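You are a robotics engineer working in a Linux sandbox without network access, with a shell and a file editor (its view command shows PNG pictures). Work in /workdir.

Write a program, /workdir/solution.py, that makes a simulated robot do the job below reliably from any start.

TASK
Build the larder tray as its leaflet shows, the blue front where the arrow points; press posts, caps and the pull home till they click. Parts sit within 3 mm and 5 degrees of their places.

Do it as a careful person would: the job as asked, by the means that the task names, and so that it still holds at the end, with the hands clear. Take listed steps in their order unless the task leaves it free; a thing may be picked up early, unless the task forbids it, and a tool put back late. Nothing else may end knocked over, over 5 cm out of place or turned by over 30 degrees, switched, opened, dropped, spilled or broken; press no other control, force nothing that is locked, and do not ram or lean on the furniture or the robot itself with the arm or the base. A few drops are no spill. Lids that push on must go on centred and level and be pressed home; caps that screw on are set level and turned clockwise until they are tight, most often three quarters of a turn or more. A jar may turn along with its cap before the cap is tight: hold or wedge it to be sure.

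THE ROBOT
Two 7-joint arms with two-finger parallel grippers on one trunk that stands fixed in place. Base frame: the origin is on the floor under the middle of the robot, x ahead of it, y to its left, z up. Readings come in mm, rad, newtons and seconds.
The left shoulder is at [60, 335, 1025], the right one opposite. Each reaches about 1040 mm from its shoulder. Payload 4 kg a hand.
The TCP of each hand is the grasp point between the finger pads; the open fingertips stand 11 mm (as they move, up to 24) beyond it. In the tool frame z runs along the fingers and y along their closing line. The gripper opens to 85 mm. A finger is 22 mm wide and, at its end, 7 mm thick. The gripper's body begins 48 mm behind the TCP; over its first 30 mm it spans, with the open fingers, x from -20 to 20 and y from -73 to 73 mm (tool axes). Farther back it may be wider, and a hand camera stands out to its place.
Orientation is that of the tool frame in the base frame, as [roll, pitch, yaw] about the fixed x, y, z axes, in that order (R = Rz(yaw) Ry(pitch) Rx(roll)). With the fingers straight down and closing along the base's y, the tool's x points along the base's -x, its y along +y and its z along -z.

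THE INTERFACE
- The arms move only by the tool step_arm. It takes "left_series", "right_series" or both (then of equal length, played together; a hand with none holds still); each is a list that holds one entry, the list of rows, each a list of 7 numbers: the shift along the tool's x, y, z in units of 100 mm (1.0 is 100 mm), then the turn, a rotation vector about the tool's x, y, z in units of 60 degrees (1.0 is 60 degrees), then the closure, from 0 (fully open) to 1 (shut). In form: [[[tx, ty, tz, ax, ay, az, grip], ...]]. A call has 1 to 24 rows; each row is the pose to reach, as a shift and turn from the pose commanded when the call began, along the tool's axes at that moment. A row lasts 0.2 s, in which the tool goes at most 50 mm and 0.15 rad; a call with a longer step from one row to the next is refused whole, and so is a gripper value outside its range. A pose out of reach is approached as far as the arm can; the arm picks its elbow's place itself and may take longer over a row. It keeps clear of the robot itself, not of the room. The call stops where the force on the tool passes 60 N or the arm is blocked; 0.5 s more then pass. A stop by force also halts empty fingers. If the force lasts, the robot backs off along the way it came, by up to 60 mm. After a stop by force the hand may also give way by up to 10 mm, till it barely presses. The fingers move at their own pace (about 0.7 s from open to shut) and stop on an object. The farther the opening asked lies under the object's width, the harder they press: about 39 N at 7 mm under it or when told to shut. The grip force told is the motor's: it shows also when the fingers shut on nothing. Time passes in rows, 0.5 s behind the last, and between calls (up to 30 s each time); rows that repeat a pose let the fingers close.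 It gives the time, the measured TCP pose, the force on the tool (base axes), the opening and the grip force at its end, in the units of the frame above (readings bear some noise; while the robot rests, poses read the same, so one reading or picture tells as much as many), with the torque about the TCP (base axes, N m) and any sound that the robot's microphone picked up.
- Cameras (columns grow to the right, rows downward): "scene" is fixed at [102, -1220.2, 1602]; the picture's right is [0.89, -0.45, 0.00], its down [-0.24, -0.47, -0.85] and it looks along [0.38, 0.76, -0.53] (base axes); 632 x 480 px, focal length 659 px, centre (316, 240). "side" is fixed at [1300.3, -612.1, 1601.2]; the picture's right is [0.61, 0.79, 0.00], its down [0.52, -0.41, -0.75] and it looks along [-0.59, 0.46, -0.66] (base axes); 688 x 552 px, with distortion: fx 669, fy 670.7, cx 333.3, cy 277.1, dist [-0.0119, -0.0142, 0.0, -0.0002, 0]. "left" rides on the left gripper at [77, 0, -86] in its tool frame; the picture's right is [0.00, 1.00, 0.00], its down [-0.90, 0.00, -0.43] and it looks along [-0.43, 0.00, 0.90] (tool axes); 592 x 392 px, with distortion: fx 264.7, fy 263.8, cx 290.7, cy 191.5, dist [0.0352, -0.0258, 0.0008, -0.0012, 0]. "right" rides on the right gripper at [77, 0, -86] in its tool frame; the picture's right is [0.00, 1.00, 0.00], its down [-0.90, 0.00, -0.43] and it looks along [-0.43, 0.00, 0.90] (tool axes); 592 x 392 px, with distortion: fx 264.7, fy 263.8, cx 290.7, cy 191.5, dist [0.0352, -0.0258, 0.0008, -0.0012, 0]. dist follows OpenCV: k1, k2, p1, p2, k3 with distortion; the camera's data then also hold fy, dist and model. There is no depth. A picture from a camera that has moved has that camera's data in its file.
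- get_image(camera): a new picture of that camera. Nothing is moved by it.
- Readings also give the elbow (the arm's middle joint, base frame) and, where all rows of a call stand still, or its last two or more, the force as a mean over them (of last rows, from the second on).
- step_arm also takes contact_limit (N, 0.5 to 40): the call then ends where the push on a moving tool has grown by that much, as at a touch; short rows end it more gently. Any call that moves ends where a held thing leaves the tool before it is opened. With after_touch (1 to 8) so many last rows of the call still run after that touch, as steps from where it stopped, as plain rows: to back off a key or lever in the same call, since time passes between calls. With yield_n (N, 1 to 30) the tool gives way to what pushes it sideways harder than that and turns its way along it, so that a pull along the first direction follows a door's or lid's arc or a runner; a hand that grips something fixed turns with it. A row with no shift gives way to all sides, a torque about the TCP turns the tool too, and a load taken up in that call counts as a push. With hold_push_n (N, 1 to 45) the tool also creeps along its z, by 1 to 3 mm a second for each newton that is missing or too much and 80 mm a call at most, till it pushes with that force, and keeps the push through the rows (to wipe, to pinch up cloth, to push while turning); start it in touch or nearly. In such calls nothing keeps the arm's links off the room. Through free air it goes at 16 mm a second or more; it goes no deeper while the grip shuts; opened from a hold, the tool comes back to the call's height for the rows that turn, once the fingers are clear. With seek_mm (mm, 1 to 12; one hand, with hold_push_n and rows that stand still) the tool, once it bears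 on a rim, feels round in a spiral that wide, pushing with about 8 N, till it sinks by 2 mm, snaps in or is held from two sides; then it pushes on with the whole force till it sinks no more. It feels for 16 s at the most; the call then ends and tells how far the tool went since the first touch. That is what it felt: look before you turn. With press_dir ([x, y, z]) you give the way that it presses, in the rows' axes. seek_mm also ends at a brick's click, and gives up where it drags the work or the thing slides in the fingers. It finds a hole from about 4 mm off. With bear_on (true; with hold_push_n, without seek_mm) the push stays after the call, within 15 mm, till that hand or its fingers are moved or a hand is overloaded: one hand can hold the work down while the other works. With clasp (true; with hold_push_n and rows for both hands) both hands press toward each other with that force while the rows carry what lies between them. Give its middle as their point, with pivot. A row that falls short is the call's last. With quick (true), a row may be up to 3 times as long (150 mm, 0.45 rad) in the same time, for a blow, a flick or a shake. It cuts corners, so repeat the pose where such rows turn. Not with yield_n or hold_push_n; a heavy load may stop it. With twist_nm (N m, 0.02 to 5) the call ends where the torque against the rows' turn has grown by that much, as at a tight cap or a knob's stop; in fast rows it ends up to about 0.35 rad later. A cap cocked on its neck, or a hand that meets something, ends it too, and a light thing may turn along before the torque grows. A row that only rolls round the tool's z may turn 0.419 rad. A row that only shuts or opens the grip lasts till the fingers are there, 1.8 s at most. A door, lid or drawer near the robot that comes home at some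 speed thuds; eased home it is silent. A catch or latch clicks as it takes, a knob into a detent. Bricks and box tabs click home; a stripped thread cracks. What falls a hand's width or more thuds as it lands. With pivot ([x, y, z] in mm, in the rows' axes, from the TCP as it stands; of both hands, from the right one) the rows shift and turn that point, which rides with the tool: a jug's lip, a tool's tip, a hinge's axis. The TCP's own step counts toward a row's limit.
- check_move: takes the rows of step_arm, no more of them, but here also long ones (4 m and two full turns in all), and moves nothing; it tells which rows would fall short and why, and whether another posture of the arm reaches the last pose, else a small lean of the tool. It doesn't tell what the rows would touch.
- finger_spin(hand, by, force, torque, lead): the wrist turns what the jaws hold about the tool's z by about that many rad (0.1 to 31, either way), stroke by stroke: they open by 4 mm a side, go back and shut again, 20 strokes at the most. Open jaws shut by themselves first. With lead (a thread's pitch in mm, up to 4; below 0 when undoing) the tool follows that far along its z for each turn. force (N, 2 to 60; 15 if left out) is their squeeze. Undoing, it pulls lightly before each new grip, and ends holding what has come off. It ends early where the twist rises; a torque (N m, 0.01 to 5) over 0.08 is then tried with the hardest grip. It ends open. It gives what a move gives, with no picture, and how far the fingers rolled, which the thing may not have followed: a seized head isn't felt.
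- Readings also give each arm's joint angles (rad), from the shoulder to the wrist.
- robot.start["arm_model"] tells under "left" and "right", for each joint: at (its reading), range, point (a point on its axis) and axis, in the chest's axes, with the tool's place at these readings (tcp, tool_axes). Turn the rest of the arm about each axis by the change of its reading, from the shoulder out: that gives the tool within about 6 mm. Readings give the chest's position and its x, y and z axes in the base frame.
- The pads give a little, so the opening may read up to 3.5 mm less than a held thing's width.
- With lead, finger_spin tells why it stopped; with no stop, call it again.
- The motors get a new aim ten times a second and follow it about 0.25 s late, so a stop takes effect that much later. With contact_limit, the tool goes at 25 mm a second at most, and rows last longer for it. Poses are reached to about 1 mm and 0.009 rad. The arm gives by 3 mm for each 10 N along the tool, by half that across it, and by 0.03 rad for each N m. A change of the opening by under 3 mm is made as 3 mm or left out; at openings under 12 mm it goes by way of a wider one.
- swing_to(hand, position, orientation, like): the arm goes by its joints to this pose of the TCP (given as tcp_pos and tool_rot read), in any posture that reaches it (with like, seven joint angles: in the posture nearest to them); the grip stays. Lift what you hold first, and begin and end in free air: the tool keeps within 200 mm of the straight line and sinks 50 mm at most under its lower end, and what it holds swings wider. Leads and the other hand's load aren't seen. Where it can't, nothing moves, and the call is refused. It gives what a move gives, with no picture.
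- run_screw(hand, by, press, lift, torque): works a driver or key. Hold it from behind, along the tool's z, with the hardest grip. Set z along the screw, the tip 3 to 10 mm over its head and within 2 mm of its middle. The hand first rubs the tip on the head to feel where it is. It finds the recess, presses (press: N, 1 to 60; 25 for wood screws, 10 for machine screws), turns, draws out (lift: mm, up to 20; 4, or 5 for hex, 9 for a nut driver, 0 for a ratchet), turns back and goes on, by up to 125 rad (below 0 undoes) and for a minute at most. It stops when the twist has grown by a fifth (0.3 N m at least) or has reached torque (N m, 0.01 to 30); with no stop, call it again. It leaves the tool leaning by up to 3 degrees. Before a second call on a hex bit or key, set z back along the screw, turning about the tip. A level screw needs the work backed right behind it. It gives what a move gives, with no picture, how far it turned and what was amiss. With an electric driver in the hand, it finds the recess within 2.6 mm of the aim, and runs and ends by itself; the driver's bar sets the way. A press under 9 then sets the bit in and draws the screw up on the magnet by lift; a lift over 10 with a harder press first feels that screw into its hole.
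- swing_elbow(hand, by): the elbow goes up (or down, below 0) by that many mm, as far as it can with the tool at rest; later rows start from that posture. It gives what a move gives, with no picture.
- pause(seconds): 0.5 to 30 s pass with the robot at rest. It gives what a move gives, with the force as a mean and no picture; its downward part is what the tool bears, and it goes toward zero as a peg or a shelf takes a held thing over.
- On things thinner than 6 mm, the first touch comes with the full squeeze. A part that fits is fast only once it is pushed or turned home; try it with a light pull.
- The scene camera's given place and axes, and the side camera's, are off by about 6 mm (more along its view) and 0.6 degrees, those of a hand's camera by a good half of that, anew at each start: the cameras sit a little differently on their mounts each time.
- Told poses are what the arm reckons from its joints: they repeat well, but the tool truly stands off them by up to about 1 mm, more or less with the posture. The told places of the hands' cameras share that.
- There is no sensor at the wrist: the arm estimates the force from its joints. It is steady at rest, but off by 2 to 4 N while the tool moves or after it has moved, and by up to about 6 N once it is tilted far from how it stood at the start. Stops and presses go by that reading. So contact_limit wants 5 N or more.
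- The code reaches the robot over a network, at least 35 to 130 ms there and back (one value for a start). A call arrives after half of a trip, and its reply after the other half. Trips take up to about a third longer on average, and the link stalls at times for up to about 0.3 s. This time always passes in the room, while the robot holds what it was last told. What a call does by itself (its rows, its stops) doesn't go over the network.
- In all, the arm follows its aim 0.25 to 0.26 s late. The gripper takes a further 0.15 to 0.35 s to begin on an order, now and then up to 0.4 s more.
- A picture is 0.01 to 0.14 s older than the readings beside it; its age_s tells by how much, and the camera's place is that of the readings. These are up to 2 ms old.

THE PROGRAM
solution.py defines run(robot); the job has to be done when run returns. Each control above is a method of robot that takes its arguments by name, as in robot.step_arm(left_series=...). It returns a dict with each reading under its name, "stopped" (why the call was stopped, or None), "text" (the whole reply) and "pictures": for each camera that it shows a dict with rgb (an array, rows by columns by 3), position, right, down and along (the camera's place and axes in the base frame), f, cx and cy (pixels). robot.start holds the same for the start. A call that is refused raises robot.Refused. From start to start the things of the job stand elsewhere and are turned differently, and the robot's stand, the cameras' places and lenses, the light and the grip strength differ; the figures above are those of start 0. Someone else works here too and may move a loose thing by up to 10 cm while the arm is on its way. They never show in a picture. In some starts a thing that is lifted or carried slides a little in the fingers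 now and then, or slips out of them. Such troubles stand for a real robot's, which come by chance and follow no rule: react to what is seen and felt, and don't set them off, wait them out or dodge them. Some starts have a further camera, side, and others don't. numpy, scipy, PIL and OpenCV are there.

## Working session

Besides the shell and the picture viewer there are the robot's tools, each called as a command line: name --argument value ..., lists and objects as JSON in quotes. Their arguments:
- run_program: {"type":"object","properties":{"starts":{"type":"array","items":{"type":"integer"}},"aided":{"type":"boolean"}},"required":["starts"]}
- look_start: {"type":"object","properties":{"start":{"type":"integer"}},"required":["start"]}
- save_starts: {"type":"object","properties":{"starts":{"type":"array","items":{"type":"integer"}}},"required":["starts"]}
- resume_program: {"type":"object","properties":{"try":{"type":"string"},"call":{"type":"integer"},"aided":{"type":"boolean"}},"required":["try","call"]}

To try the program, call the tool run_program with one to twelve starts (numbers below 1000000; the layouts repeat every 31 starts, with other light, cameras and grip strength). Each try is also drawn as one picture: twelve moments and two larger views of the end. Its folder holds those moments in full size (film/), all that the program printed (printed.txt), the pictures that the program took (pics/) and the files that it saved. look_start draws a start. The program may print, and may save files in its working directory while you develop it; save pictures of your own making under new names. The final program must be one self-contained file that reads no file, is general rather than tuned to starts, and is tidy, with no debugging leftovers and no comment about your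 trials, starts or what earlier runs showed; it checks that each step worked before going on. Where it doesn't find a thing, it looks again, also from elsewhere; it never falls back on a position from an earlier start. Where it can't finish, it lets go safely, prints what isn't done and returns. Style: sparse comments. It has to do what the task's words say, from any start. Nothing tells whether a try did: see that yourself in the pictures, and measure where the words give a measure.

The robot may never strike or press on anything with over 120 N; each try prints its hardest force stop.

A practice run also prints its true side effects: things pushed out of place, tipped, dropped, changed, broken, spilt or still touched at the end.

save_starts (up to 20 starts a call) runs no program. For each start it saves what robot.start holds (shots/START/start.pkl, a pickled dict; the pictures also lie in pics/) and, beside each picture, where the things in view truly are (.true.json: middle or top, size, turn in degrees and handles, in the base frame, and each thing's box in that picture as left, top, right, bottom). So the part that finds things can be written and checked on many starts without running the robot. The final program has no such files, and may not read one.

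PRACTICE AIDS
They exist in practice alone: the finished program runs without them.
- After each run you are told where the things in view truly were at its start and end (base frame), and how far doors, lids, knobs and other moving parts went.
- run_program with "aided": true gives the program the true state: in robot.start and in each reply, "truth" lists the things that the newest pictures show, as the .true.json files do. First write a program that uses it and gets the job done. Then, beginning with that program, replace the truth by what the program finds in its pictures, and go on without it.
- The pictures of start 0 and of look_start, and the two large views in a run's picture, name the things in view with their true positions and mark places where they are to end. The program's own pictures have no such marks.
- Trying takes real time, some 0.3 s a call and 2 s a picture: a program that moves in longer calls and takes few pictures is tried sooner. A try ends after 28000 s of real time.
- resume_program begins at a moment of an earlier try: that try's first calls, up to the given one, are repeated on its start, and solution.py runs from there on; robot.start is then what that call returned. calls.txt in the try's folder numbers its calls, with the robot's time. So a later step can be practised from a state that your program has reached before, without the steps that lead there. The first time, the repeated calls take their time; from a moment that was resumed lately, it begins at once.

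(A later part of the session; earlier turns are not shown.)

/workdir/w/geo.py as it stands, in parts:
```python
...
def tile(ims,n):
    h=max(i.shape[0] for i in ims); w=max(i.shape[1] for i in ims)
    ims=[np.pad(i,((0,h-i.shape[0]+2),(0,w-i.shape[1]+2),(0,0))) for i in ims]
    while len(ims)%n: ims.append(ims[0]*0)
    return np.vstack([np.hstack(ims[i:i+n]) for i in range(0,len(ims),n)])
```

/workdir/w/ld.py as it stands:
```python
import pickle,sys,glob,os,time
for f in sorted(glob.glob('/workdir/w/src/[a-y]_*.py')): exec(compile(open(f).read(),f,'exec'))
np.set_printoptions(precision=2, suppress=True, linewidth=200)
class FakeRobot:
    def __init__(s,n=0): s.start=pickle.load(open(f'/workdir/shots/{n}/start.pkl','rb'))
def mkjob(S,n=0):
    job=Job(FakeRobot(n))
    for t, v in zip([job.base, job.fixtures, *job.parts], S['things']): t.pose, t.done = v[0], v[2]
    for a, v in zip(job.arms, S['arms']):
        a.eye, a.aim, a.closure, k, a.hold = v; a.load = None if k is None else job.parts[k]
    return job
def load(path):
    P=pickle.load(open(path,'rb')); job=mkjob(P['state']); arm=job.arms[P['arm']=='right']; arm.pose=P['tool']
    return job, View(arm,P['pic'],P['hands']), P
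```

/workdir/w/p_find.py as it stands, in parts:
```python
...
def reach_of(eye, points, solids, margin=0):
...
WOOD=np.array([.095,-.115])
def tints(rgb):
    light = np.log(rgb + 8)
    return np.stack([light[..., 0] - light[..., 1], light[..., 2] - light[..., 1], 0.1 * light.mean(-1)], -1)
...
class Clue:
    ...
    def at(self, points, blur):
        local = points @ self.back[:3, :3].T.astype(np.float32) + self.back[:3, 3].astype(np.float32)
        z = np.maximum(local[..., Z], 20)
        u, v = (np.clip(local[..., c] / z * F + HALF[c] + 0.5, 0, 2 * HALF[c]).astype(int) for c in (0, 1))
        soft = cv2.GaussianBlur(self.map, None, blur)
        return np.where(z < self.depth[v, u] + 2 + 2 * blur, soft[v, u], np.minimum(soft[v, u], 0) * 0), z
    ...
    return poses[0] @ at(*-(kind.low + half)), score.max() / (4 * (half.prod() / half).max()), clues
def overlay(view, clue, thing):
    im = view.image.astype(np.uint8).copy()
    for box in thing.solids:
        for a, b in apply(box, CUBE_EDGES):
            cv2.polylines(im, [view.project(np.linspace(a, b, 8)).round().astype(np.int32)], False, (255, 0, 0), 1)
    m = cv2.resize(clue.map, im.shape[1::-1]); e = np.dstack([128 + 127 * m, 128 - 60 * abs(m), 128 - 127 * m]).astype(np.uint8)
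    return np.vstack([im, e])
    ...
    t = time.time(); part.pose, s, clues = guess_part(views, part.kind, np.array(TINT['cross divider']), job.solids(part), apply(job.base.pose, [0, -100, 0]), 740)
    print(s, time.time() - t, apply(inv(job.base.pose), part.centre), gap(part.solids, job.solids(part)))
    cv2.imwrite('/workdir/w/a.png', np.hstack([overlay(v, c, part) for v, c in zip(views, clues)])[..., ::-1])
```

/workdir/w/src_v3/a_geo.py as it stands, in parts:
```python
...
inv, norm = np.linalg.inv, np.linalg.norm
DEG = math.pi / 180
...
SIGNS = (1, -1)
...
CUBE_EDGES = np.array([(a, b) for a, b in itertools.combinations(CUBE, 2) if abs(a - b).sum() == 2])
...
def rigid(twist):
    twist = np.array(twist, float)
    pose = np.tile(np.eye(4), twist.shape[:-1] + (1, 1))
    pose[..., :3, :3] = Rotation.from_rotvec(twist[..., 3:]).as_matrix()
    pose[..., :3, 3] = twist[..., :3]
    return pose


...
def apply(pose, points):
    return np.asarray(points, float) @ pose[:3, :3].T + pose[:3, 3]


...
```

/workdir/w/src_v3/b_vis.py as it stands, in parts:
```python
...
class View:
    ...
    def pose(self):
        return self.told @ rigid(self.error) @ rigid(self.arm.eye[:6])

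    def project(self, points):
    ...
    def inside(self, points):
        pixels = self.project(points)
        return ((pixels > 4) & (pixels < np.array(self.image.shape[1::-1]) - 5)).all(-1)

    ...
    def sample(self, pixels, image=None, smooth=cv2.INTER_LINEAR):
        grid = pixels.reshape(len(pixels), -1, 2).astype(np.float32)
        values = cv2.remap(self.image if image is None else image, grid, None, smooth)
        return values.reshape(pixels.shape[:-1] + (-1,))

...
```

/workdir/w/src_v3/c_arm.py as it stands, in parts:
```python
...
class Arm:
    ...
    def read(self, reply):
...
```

View /workdir/w/a.png

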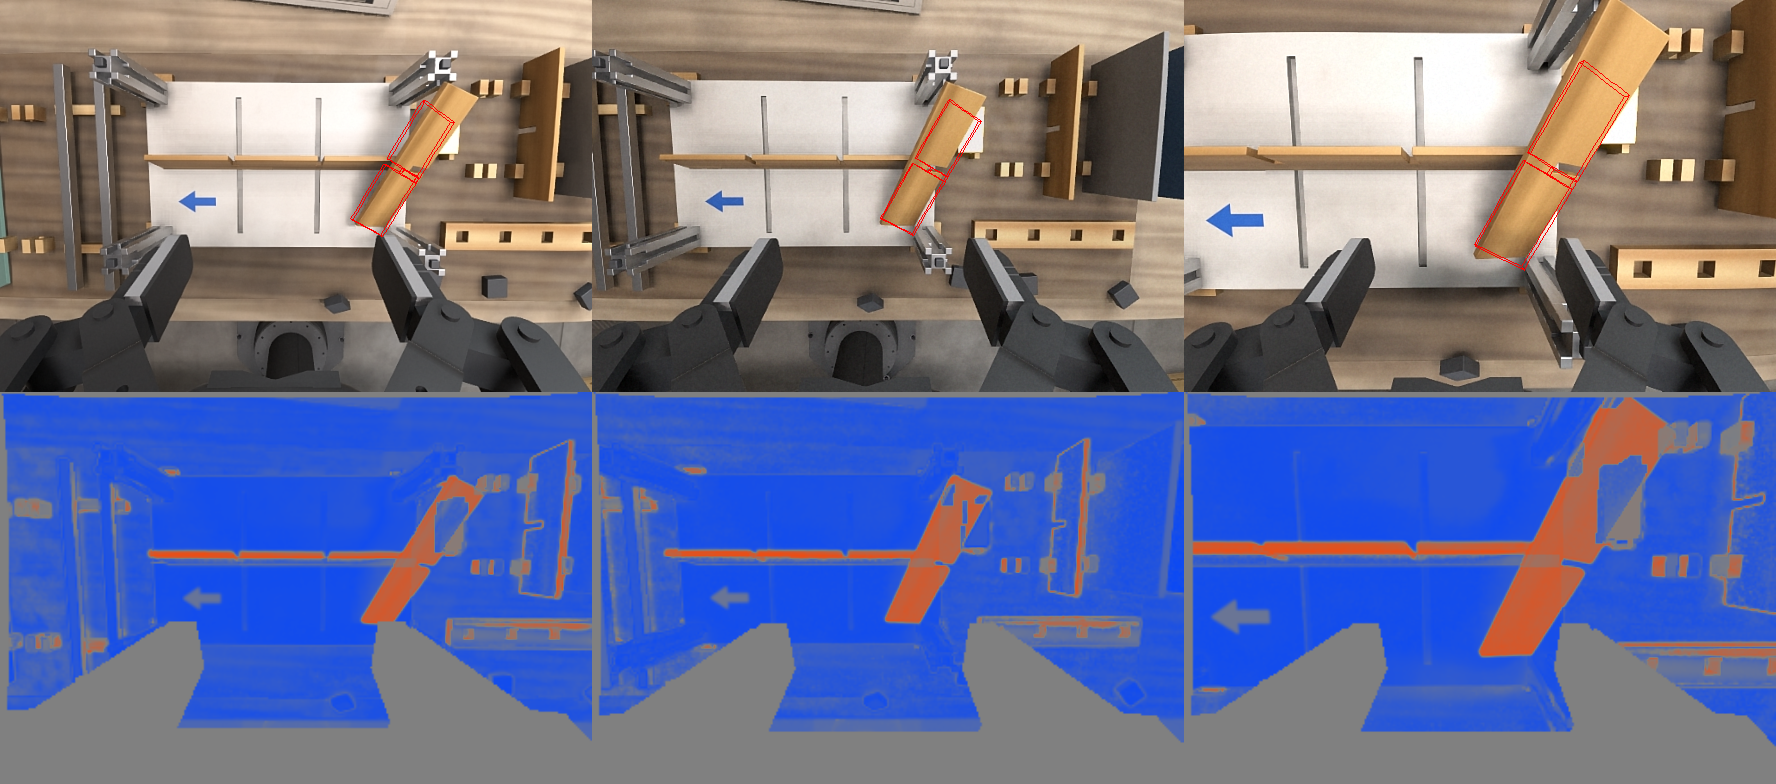

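```bash
cd /workdir; python3 - <<'EOF'
s=open('w/p_find.py').read()
a=s.index('F=150;'); b=s.index('def overlay')
new='''F=170; HALF=np.array([187,122])
class Clue:
    def __init__(self, view, tint, world):
        self.back = inv(view.pose)
        u, v = np.meshgrid(*(np.arange(-h, h + 1) / F for h in HALF))
        points = apply(view.pose, np.dstack([u, v, np.ones_like(u)])); eye = view.pose[:3, 3]
        rgb = view.sample(view.project(points), cv2.GaussianBlur(view.image, None, 0.6))
        seen = tints(rgb)
        self.depth, label = np.full(u.size, np.inf), np.zeros(u.size, int)
        for k, box in enumerate(world):
            d = reach_of(eye, points.reshape(-1, 3), box[None])
            label[d < self.depth] = k; self.depth = np.minimum(self.depth, d)
        label, self.depth = label.reshape(u.shape), self.depth.reshape(u.shape)
        hands = reach_of(eye, points.reshape(-1, 3), view.hands, 2).reshape(u.shape)
        valid = view.inside(points) & np.isfinite(self.depth) & (hands > self.depth)
        known = np.full(u.shape, np.inf)
        for k in np.unique(label[valid]):
            here = valid & (label == k)
            near = cv2.dilate(here.astype(np.uint8), np.ones((3, 3))) > 0
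            known[near] = np.minimum(known[near], norm(seen[near] - np.median(seen[here], 0), axis=1))
        wood = np.median(seen[valid & (label <= 3) & (label >= 2)], 0)
        own = norm(seen[..., :2] - (wood[:2] + tint - WOOD), axis=2)
        known[~valid] = own[~valid]
        self.map = ((known - own) / (known + own + 0.06)).astype(np.float32)
        self.depth[~valid] = 0
        dv, du = np.gradient(seen * [1, 1, 5], axis=(0, 1))
        T = np.dstack([(du * du - dv * dv).sum(2), 2 * (du * dv).sum(2)])
        size = norm(T, axis=2, keepdims=True) + 1e-9
        self.lines = (T / size * np.sqrt(size) / (np.sqrt(size) + 0.02)).astype(np.float32)
    def pixels(self, points):
        local = points @ self.back[:3, :3].T.astype(np.float32) + self.back[:3, 3].astype(np.float32)
        z = np.maximum(local[..., Z:], 20)
        return np.clip(local[..., :2] / z * F + HALF.astype(np.float32), 0, 2 * HALF.astype(np.float32)), z[..., 0]
    def get(self, image, pixels, blur):
        grid = pixels.reshape(len(pixels), -1, 2).astype(np.float32)
        return cv2.remap(cv2.GaussianBlur(image, None, blur), grid, None, cv2.INTER_LINEAR).reshape(pixels.shape[:-1] + (-1,))
    def shown(self, pixels, z, blur):
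        i = (pixels + 0.5).astype(int)
        return z < self.depth[i[..., 1], i[..., 0]] + 2 + 2 * blur
def skin(kind, n=120):
    half = (kind.high - kind.low) / 2
    areas = 4 * half.prod() / half; pts = []; nrm = []; wts = []
    for axis in range(3):
        m = max(3, int(n / 2 * areas[axis] / areas.sum()))
        for s in SIGNS:
            i = np.arange(m) + .5; q = np.c_[i / m, (i * 0.618) % 1] * 2 - 1
            o = [a for a in np.argsort(-half) if a != axis]
            p = np.zeros((m, 3)); p[:, o] = q; p[:, axis] = s
            pts.append(p * half); nrm.append(np.tile(np.eye(3)[axis] * s, (m, 1))); wts.append(np.full(m, areas[axis] / m))
    return np.concatenate(pts), np.concatenate(nrm) * np.concatenate(wts)[:, None]
FACES = CUBE_EDGES.mean(1); EW = 2.0
def rate(clues, views, poses, kind, blur, ground, parts=False):
    half = (kind.high - kind.low) / 2; P, N = skin(kind)
    E = (FACES[:, None] + np.linspace(-6 / 7, 6 / 7, 7)[:, None] * (CUBE_EDGES[:, :1] - FACES[:, None])) * half
    axes, centres = poses[:, :3, :3].astype(np.float32), poses[:, :3, 3].astype(np.float32)
    W = P.astype(np.float32) @ axes.transpose(0, 2, 1) + centres[:, None]; score = 0; edge = 0
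    WE = (E.reshape(-1, 3).astype(np.float32) @ axes.transpose(0, 2, 1) + centres[:, None]).reshape(len(poses), 12, 7, 3)
    for clue, view in zip(clues, views):
        eye = np.einsum('nji,nj->ni', axes, view.pose[:3, 3] - centres)
        px, z = clue.pixels(W)
        area = np.maximum(eye @ N.T - (P * N).sum(1), 0) * F * F / z ** 3
        score = score + (clue.get(clue.map, px, blur)[..., 0] * clue.shown(px, z, blur) * area).sum(1)
        px, z = clue.pixels(WE)
        t = px[:, :, -1] - px[:, :, 0]; L = norm(t, axis=2) + 1e-6
        n2 = np.stack([t[..., 1] ** 2 - t[..., 0] ** 2, -2 * t[..., 0] * t[..., 1]], -1) / L[..., None] ** 2
        hit = (clue.get(clue.lines, px, blur) * n2[:, :, None]).sum(3)
        front = (eye[:, None] * FACES > half).any(2)
        edge = edge + (((hit - 0.1) * clue.shown(px, z, blur)).mean(2) * L * front).sum(1)
    buried = np.clip(ground(W) - W[..., Z] - 2 * blur, 0, 10).mean(1)
    if parts: return score, edge, buried
    return (score + EW * (1 + blur) * edge) * np.exp(-buried / 2)
def guess_part(views, kind, tint, world, spot, floor):
    rng = np.random.default_rng(0); clues = [Clue(v, tint, world) for v in views]
    half = (kind.high - kind.low) / 2
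    g = np.arange(-300, 301, 4.0); G = np.stack(np.meshgrid(g, g, [0], indexing='ij'), -1).reshape(-1, 3) + [*spot[:2], floor]
    eye = np.r_[spot[:2], floor + 1e5]
    H = (floor + 1e5 * (1 - np.minimum(1, reach_of(eye, G, world, -2)))).reshape(len(g), -1)
    def ground(W):
        i = np.clip(np.rint((W[..., :2] - spot[:2] + 300) / 4).astype(int), 0, len(g) - 1); return H[i[..., 0], i[..., 1]]
    pts = np.r_[spot[:2], floor] + rng.uniform([-300, -300, 0], [300, 300, 130], (600, 500, 3))
    sc = 0
    for c in clues:
        px, z = c.pixels(pts); sc = sc + c.get(c.map, px, 2)[..., 0] * c.shown(px, z, 0)
    anchors = pts.reshape(-1, 3)[np.argsort(-sc.ravel())[:1500]]
    n = 12000
    poses = rigid(np.c_[anchors[rng.integers(len(anchors), size=n)], Rotation.random(n, random_state=0).as_rotvec()]) @ rigid(np.c_[rng.uniform(-1, 1, (n, 3)) * half, np.zeros((n, 3))])
    ang = np.minimum(25, 20 / DEG / norm([half[[1, 2]], half[[0, 2]], half[[0, 1]]], axis=1))
    for size in np.geomspace(1, 0.05, 22):
        score = rate(clues, views, poses, kind, 0.4 + 2.5 * size, ground)
        best = poses[np.argsort(-score)[:max(10, int(250 * size))]]
        shake = rigid(rng.normal(size=(2000, 6)) * (rng.random((2000, 6)) < 0.6) * np.r_[np.maximum(8, half / 5), ang * DEG] * size)
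        poses = np.concatenate([best, best[rng.integers(len(best), size=2000)] @ shake])
    guess_part.last = lambda pose: np.ravel(rate(clues, views, (pose @ at(*kind.low + half))[None], kind, 0.5, ground, True))
    return poses[0] @ at(*-(kind.low + half)), score.max(), clues
'''
open('w/p_find.py','w').write(s[:a]+new+s[b:].replace("print(s, time","print(s, guess_part.last(part.pose), time"))
EOF
python3 w/p_find.py
```

```text
6637.168295789899 [4497.46  710.56    0.  ] 6.553816556930542 [   0.08 -145.82   49.5 ] -1.2182819417868842
```

View /workdir/w/a.png

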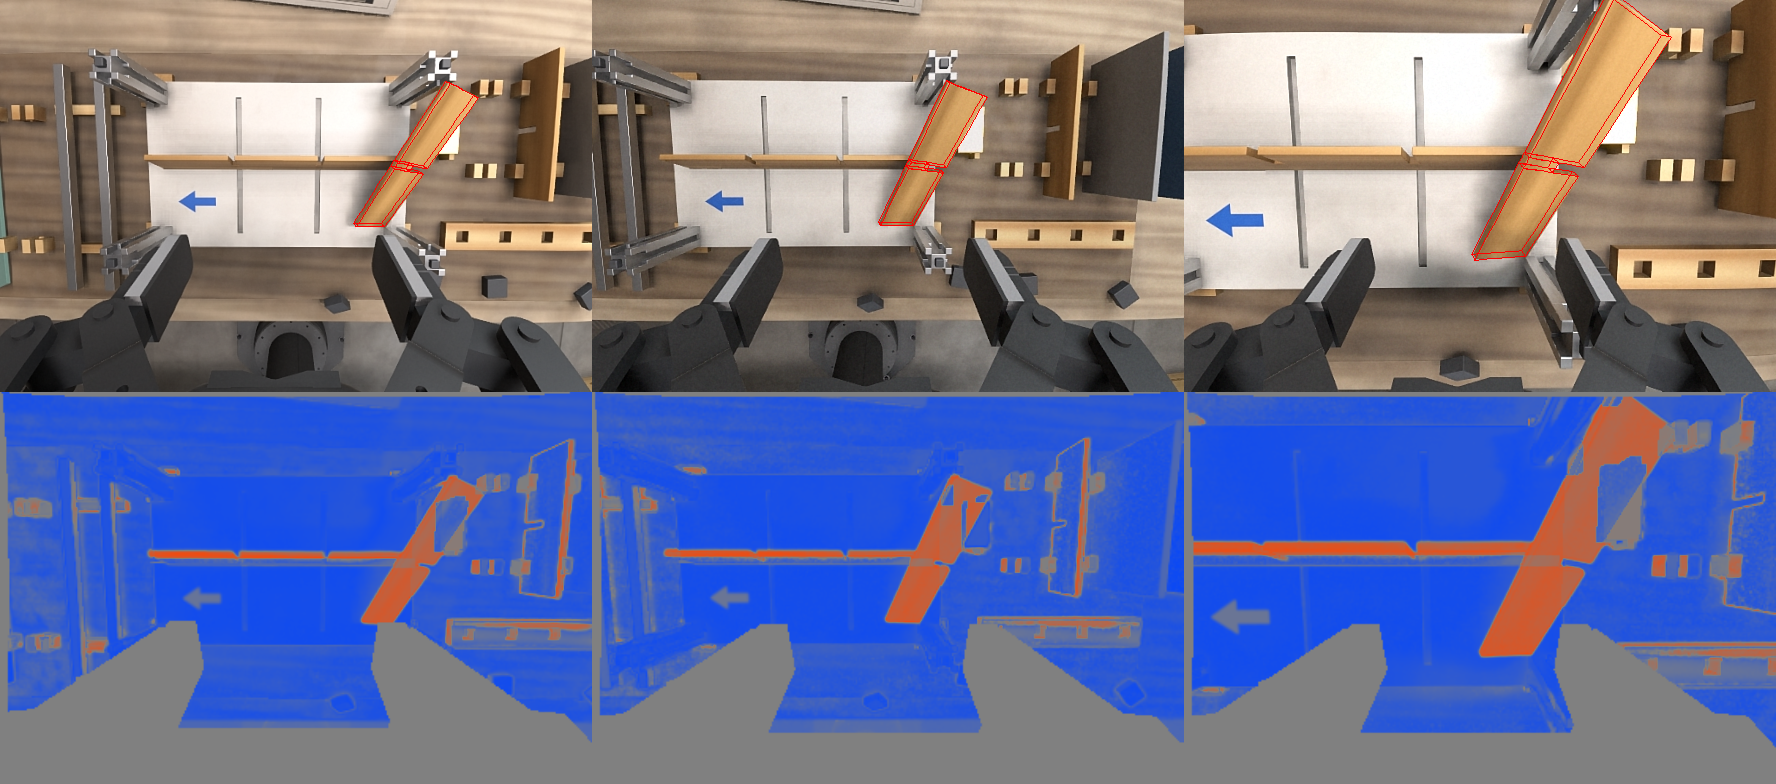

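```bash
cd /workdir; grep -h -i "left the\|leaves\|lost\|slip" runs/02[67]*/moves.txt | cut -c1-330 | head -8; grep -h "plan " runs/027_start1013/log.txt | cut -c1-190
```

```text
670 908.6 step_arm r 24 p [667.5, -469.0, 916.5] f [0.0, -0.6, -0.6] w 0.0 37.6 q [-0.42  0.58 -0.27  1.68  0.36  0.39 -0.27] e [ 267 -428 1377] heard: thud | stopped in row 5 (right hand): the held thing left the tool; the commanded pose is now the measured one
755 1014.4 step_arm r 15 p [643.0, -244.0, 906.3] f [-0.7, 0.0, -0.4] w 0.0 37.7 q [ 0.17  0.57  0.01  1.61  0.06  0.61 -0.18] e [ 285 -296 1379] heard: thud | stopped in row 10 (right hand): the held thing left the tool; the commanded pose is now the measured one
866 1156.5 step_arm r 4 p [760.8, -130.2, 808.4] f [-1.2, -0.5, -0.8] w 44.9 0.1 q [-0.26  1.48 -0.88  0.59 -0.09  1.25  1.7 ] e [ 462 -446 1068] stopped in row 3 (right hand): the held thing left the tool; the commanded pose is now the measured one
289 405.6 step_arm r 12 p [681.4, -32.2, 931.7] f [-0.4, 0.0, 1.0] w 0.0 31.2 q [ 0.84  0.85  0.69  1.13 -0.43  0.99 -0.23] e [ 278  -98 1300] stopped in row 10 (right hand): the held thing left the tool; the commanded pose is now the measured one
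  plan cap 1: right cost 9 pitch 20 dir [ 0.34  0.04 -0.94] tcp [ 4.98 -0.   28.29] roll 0 strain [-17.  21.  38.] goal [-150.    0.  -16.] (0.2s)
  plan cap 2: left cost 9 pitch 20 dir [ 0.31 -0.16 -0.94] tcp [ 4.98 -0.   28.29] roll 0 strain [-57.  59.  21.] goal [-150.    0.  -16.] (0.2s)
  plan cap 3: right cost 9 pitch 20 dir [ 0.34 -0.   -0.94] tcp [-4.98  0.   28.29] roll 0 strain [-5.  5.  5.] goal [-150.    0.  -16.] (0.2s)
  plan cap 4: right cost 11 pitch 20 dir [ 0.23 -0.25 -0.94] tcp [ 4.98 -0.   28.29] roll 0 strain [-15.  19.  35.] goal [-150.    0.  -16.] (0.2s)
  plan post 1: right cost 12 pitch 25 dir [ 0.   -0.42 -0.91] tcp [ 0.    2.41 85.43] roll 0 strain [-52.  63.  86.] goal [ 90. 150.   0.] (0.0s)
  plan post 2: right cost 10 pitch 20 dir [ 0.   -0.34 -0.94] tcp [ 0.    1.9  85.35] roll 0 strain [-52.  59.  80.] goal [  90. -150.    0.] (0.0s)
  plan post 3: right cost 9 pitch 20 dir [ 0.   -0.34 -0.94] tcp [ 0.    1.9  85.35] roll 0 strain [-50.  57.  75.] goal [-90. 150.   0.] (0.0s)
  plan post 4: right cost 0 pitch 20 dir [ 0.34  0.   -0.94] tcp [-1.9   0.   85.35] roll 0 strain [-30.  31.  21.] goal [ -90. -150.    0.] (0.0s)
  plan long divider: left cost 8 pitch 30 dir [ 0.5   0.   -0.87] tcp [-5.39  0.   50.66] roll 0 strain [-10.  13.  14.] goal [ 0.  0. -5.] (0.3s)
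  plan cross divider 1: right cost 9 pitch 20 dir [ 0.34  0.   -0.94] tcp [-33.72   0.    50.73] roll 0 strain [-31.  31.   5.] goal [  0. -50.  -5.] (0.4s)
  plan cross divider 2: right cost 29 pitch 15 dir [ 0.26 -0.03 -0.97] tcp [-25.86   0.    64.45] roll 2 strain [-44.  45.  10.] goal [ 0. 50. -5.] (0.5s)
  plan side pane 1: right cost 53 pitch 40 dir [ 0.64  0.   -0.77] tcp [-6.46  0.   57.79] roll 0 strain [-41.  56.  31.] goal [90.  0.  0.] (6.4s)
  plan side pane 2: left cost 5 pitch 20 dir [ 0.34  0.   -0.94] tcp [-3.72  0.   58.73] roll 0 strain [-27.  27.   4.] goal [-90.   0.   0.] (0.1s)
  plan back panel: right cost 0 pitch 20 dir [ 0.34  0.   -0.94] tcp [-3.72  0.   94.73] roll 0 strain [-44.  45.  13.] goal [   0. -150.    0.] (0.1s)
  plan front panel: right cost 0 pitch 20 dir [ 0.34  0.   -0.94] tcp [-3.72  0.   94.73] roll 0 strain [-47.  48.  16.] goal [  0. 150.   0.] (0.1s)
  plan rail 1: right cost 28 pitch 30 dir [ 0.5   0.   -0.87] tcp [-7.12  0.   19.72] roll 0 strain [-37.  44.  33.] goal [90.  0. 80.] (0.9s)
  plan rail 2: left cost 21 pitch 20 dir [ 0.34 -0.13 -0.93] tcp [-5.38  0.   22.78] roll 8 strain [-26.  26.  22.] goal [-90.   0.  80.] (0.4s)
  plan cap 1: right cost 13 pitch 30 dir [ 0.5   0.06 -0.86] tcp [ 6.14 -0.   28.26] roll 0 strain [-2. 21. 42.] goal [ 90. 150.  96.] (0.2s)
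  plan cap 2: left cost 12 pitch 30 dir [ 0.45 -0.24 -0.86] tcp [ 6.14 -0.   28.26] roll 0 strain [-35.  38.  22.] goal [ 90. 150.  96.] (0.2s)
  plan cap 3: right cost 15 pitch 30 dir [ 0.5  -0.   -0.87] tcp [-6.14  0.   28.26] roll 0 strain [16. 16.  6.] goal [ 90. 150.  96.] (0.2s)
  plan cap 4: right cost 15 pitch 30 dir [ 0.33 -0.37 -0.87] tcp [ 6.14 -0.   28.26] roll 0 strain [-0. 19. 39.] goal [ 90. 150.  96.] (0.2s)
  plan cap 1: left cost 12 pitch 30 dir [ 0.45 -0.24 -0.86] tcp [ 6.14 -0.   28.26] roll 0 strain [-35.  38.  22.] goal [ 90. 150.  96.] (0.2s)
  plan cap 2: right cost 9 pitch 20 dir [ 0.34  0.04 -0.94] tcp [ 4.98 -0.   28.29] roll 0 strain [-17.  21.  38.] goal [  90. -150.   96.] (0.1s)
  plan cap 3: right cost 9 pitch 20 dir [ 0.34 -0.   -0.94] tcp [-4.98  0.   28.29] roll 0 strain [-5.  5.  5.] goal [  90. -150.   96.] (0.2s)
  plan cap 4: right cost 11 pitch 20 dir [ 0.23 -0.25 -0.94] tcp [ 4.98 -0.   28.29] roll 0 strain [-15.  19.  35.] goal [  90. -150.   96.] (0.2s)
  plan cap 2: right cost 9 pitch 20 dir [ 0.34  0.04 -0.94] tcp [ 4.98 -0.   28.29] roll 0 strain [-17.  21.  38.] goal [  90. -150.   96.] (0.2s)
  plan cap 3: right cost 9 pitch 20 dir [ 0.34 -0.   -0.94] tcp [-4.98  0.   28.29] roll 0 strain [-5.  5.  5.] goal [-90. 150.  96.] (0.2s)
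  plan cap 4: right cost 11 pitch 20 dir [ 0.23 -0.25 -0.94] tcp [ 4.98 -0.   28.29] roll 0 strain [-15.  19.  35.] goal [-90. 150.  96.] (0.2s)
  plan cap 3: right cost 9 pitch 20 dir [ 0.34 -0.   -0.94] tcp [-4.98  0.   28.29] roll 0 strain [-5.  5.  5.] goal [-90. 150.  96.] (0.2s)
  plan cap 4: right cost 11 pitch 20 dir [ 0.23 -0.25 -0.94] tcp [ 4.98 -0.   28.29] roll 0 strain [-15.  19.  35.] goal [ -90. -150.   96.] (0.2s)
  plan cap 4: right cost 11 pitch 20 dir [ 0.23 -0.25 -0.94] tcp [ 4.98 -0.   28.29] roll 0 strain [-15.  19.  35.] goal [ -90. -150.   96.] (0.2s)
  plan cap 4: right cost 12 pitch 20 dir [ 0.24 -0.26 -0.94] tcp [ 8.98 -0.   28.29] roll 0 strain [-15.  21.  42.] goal [ -90. -150.   96.] (0.2s)
  plan cap 4: right cost 12 pitch 20 dir [ 0.24 -0.26 -0.94] tcp [ 8.98 -0.   28.29] roll 0 strain [-15.  21.  42.] goal [ -90. -150.   96.] (0.2s)
  plan pull: right cost 12 pitch 20 dir [-0.    0.34 -0.94] tcp [8.25 0.   9.06] roll 0 strain [-68.  80.  83.] goal [  0. 159.  94.] (0.1s)
```

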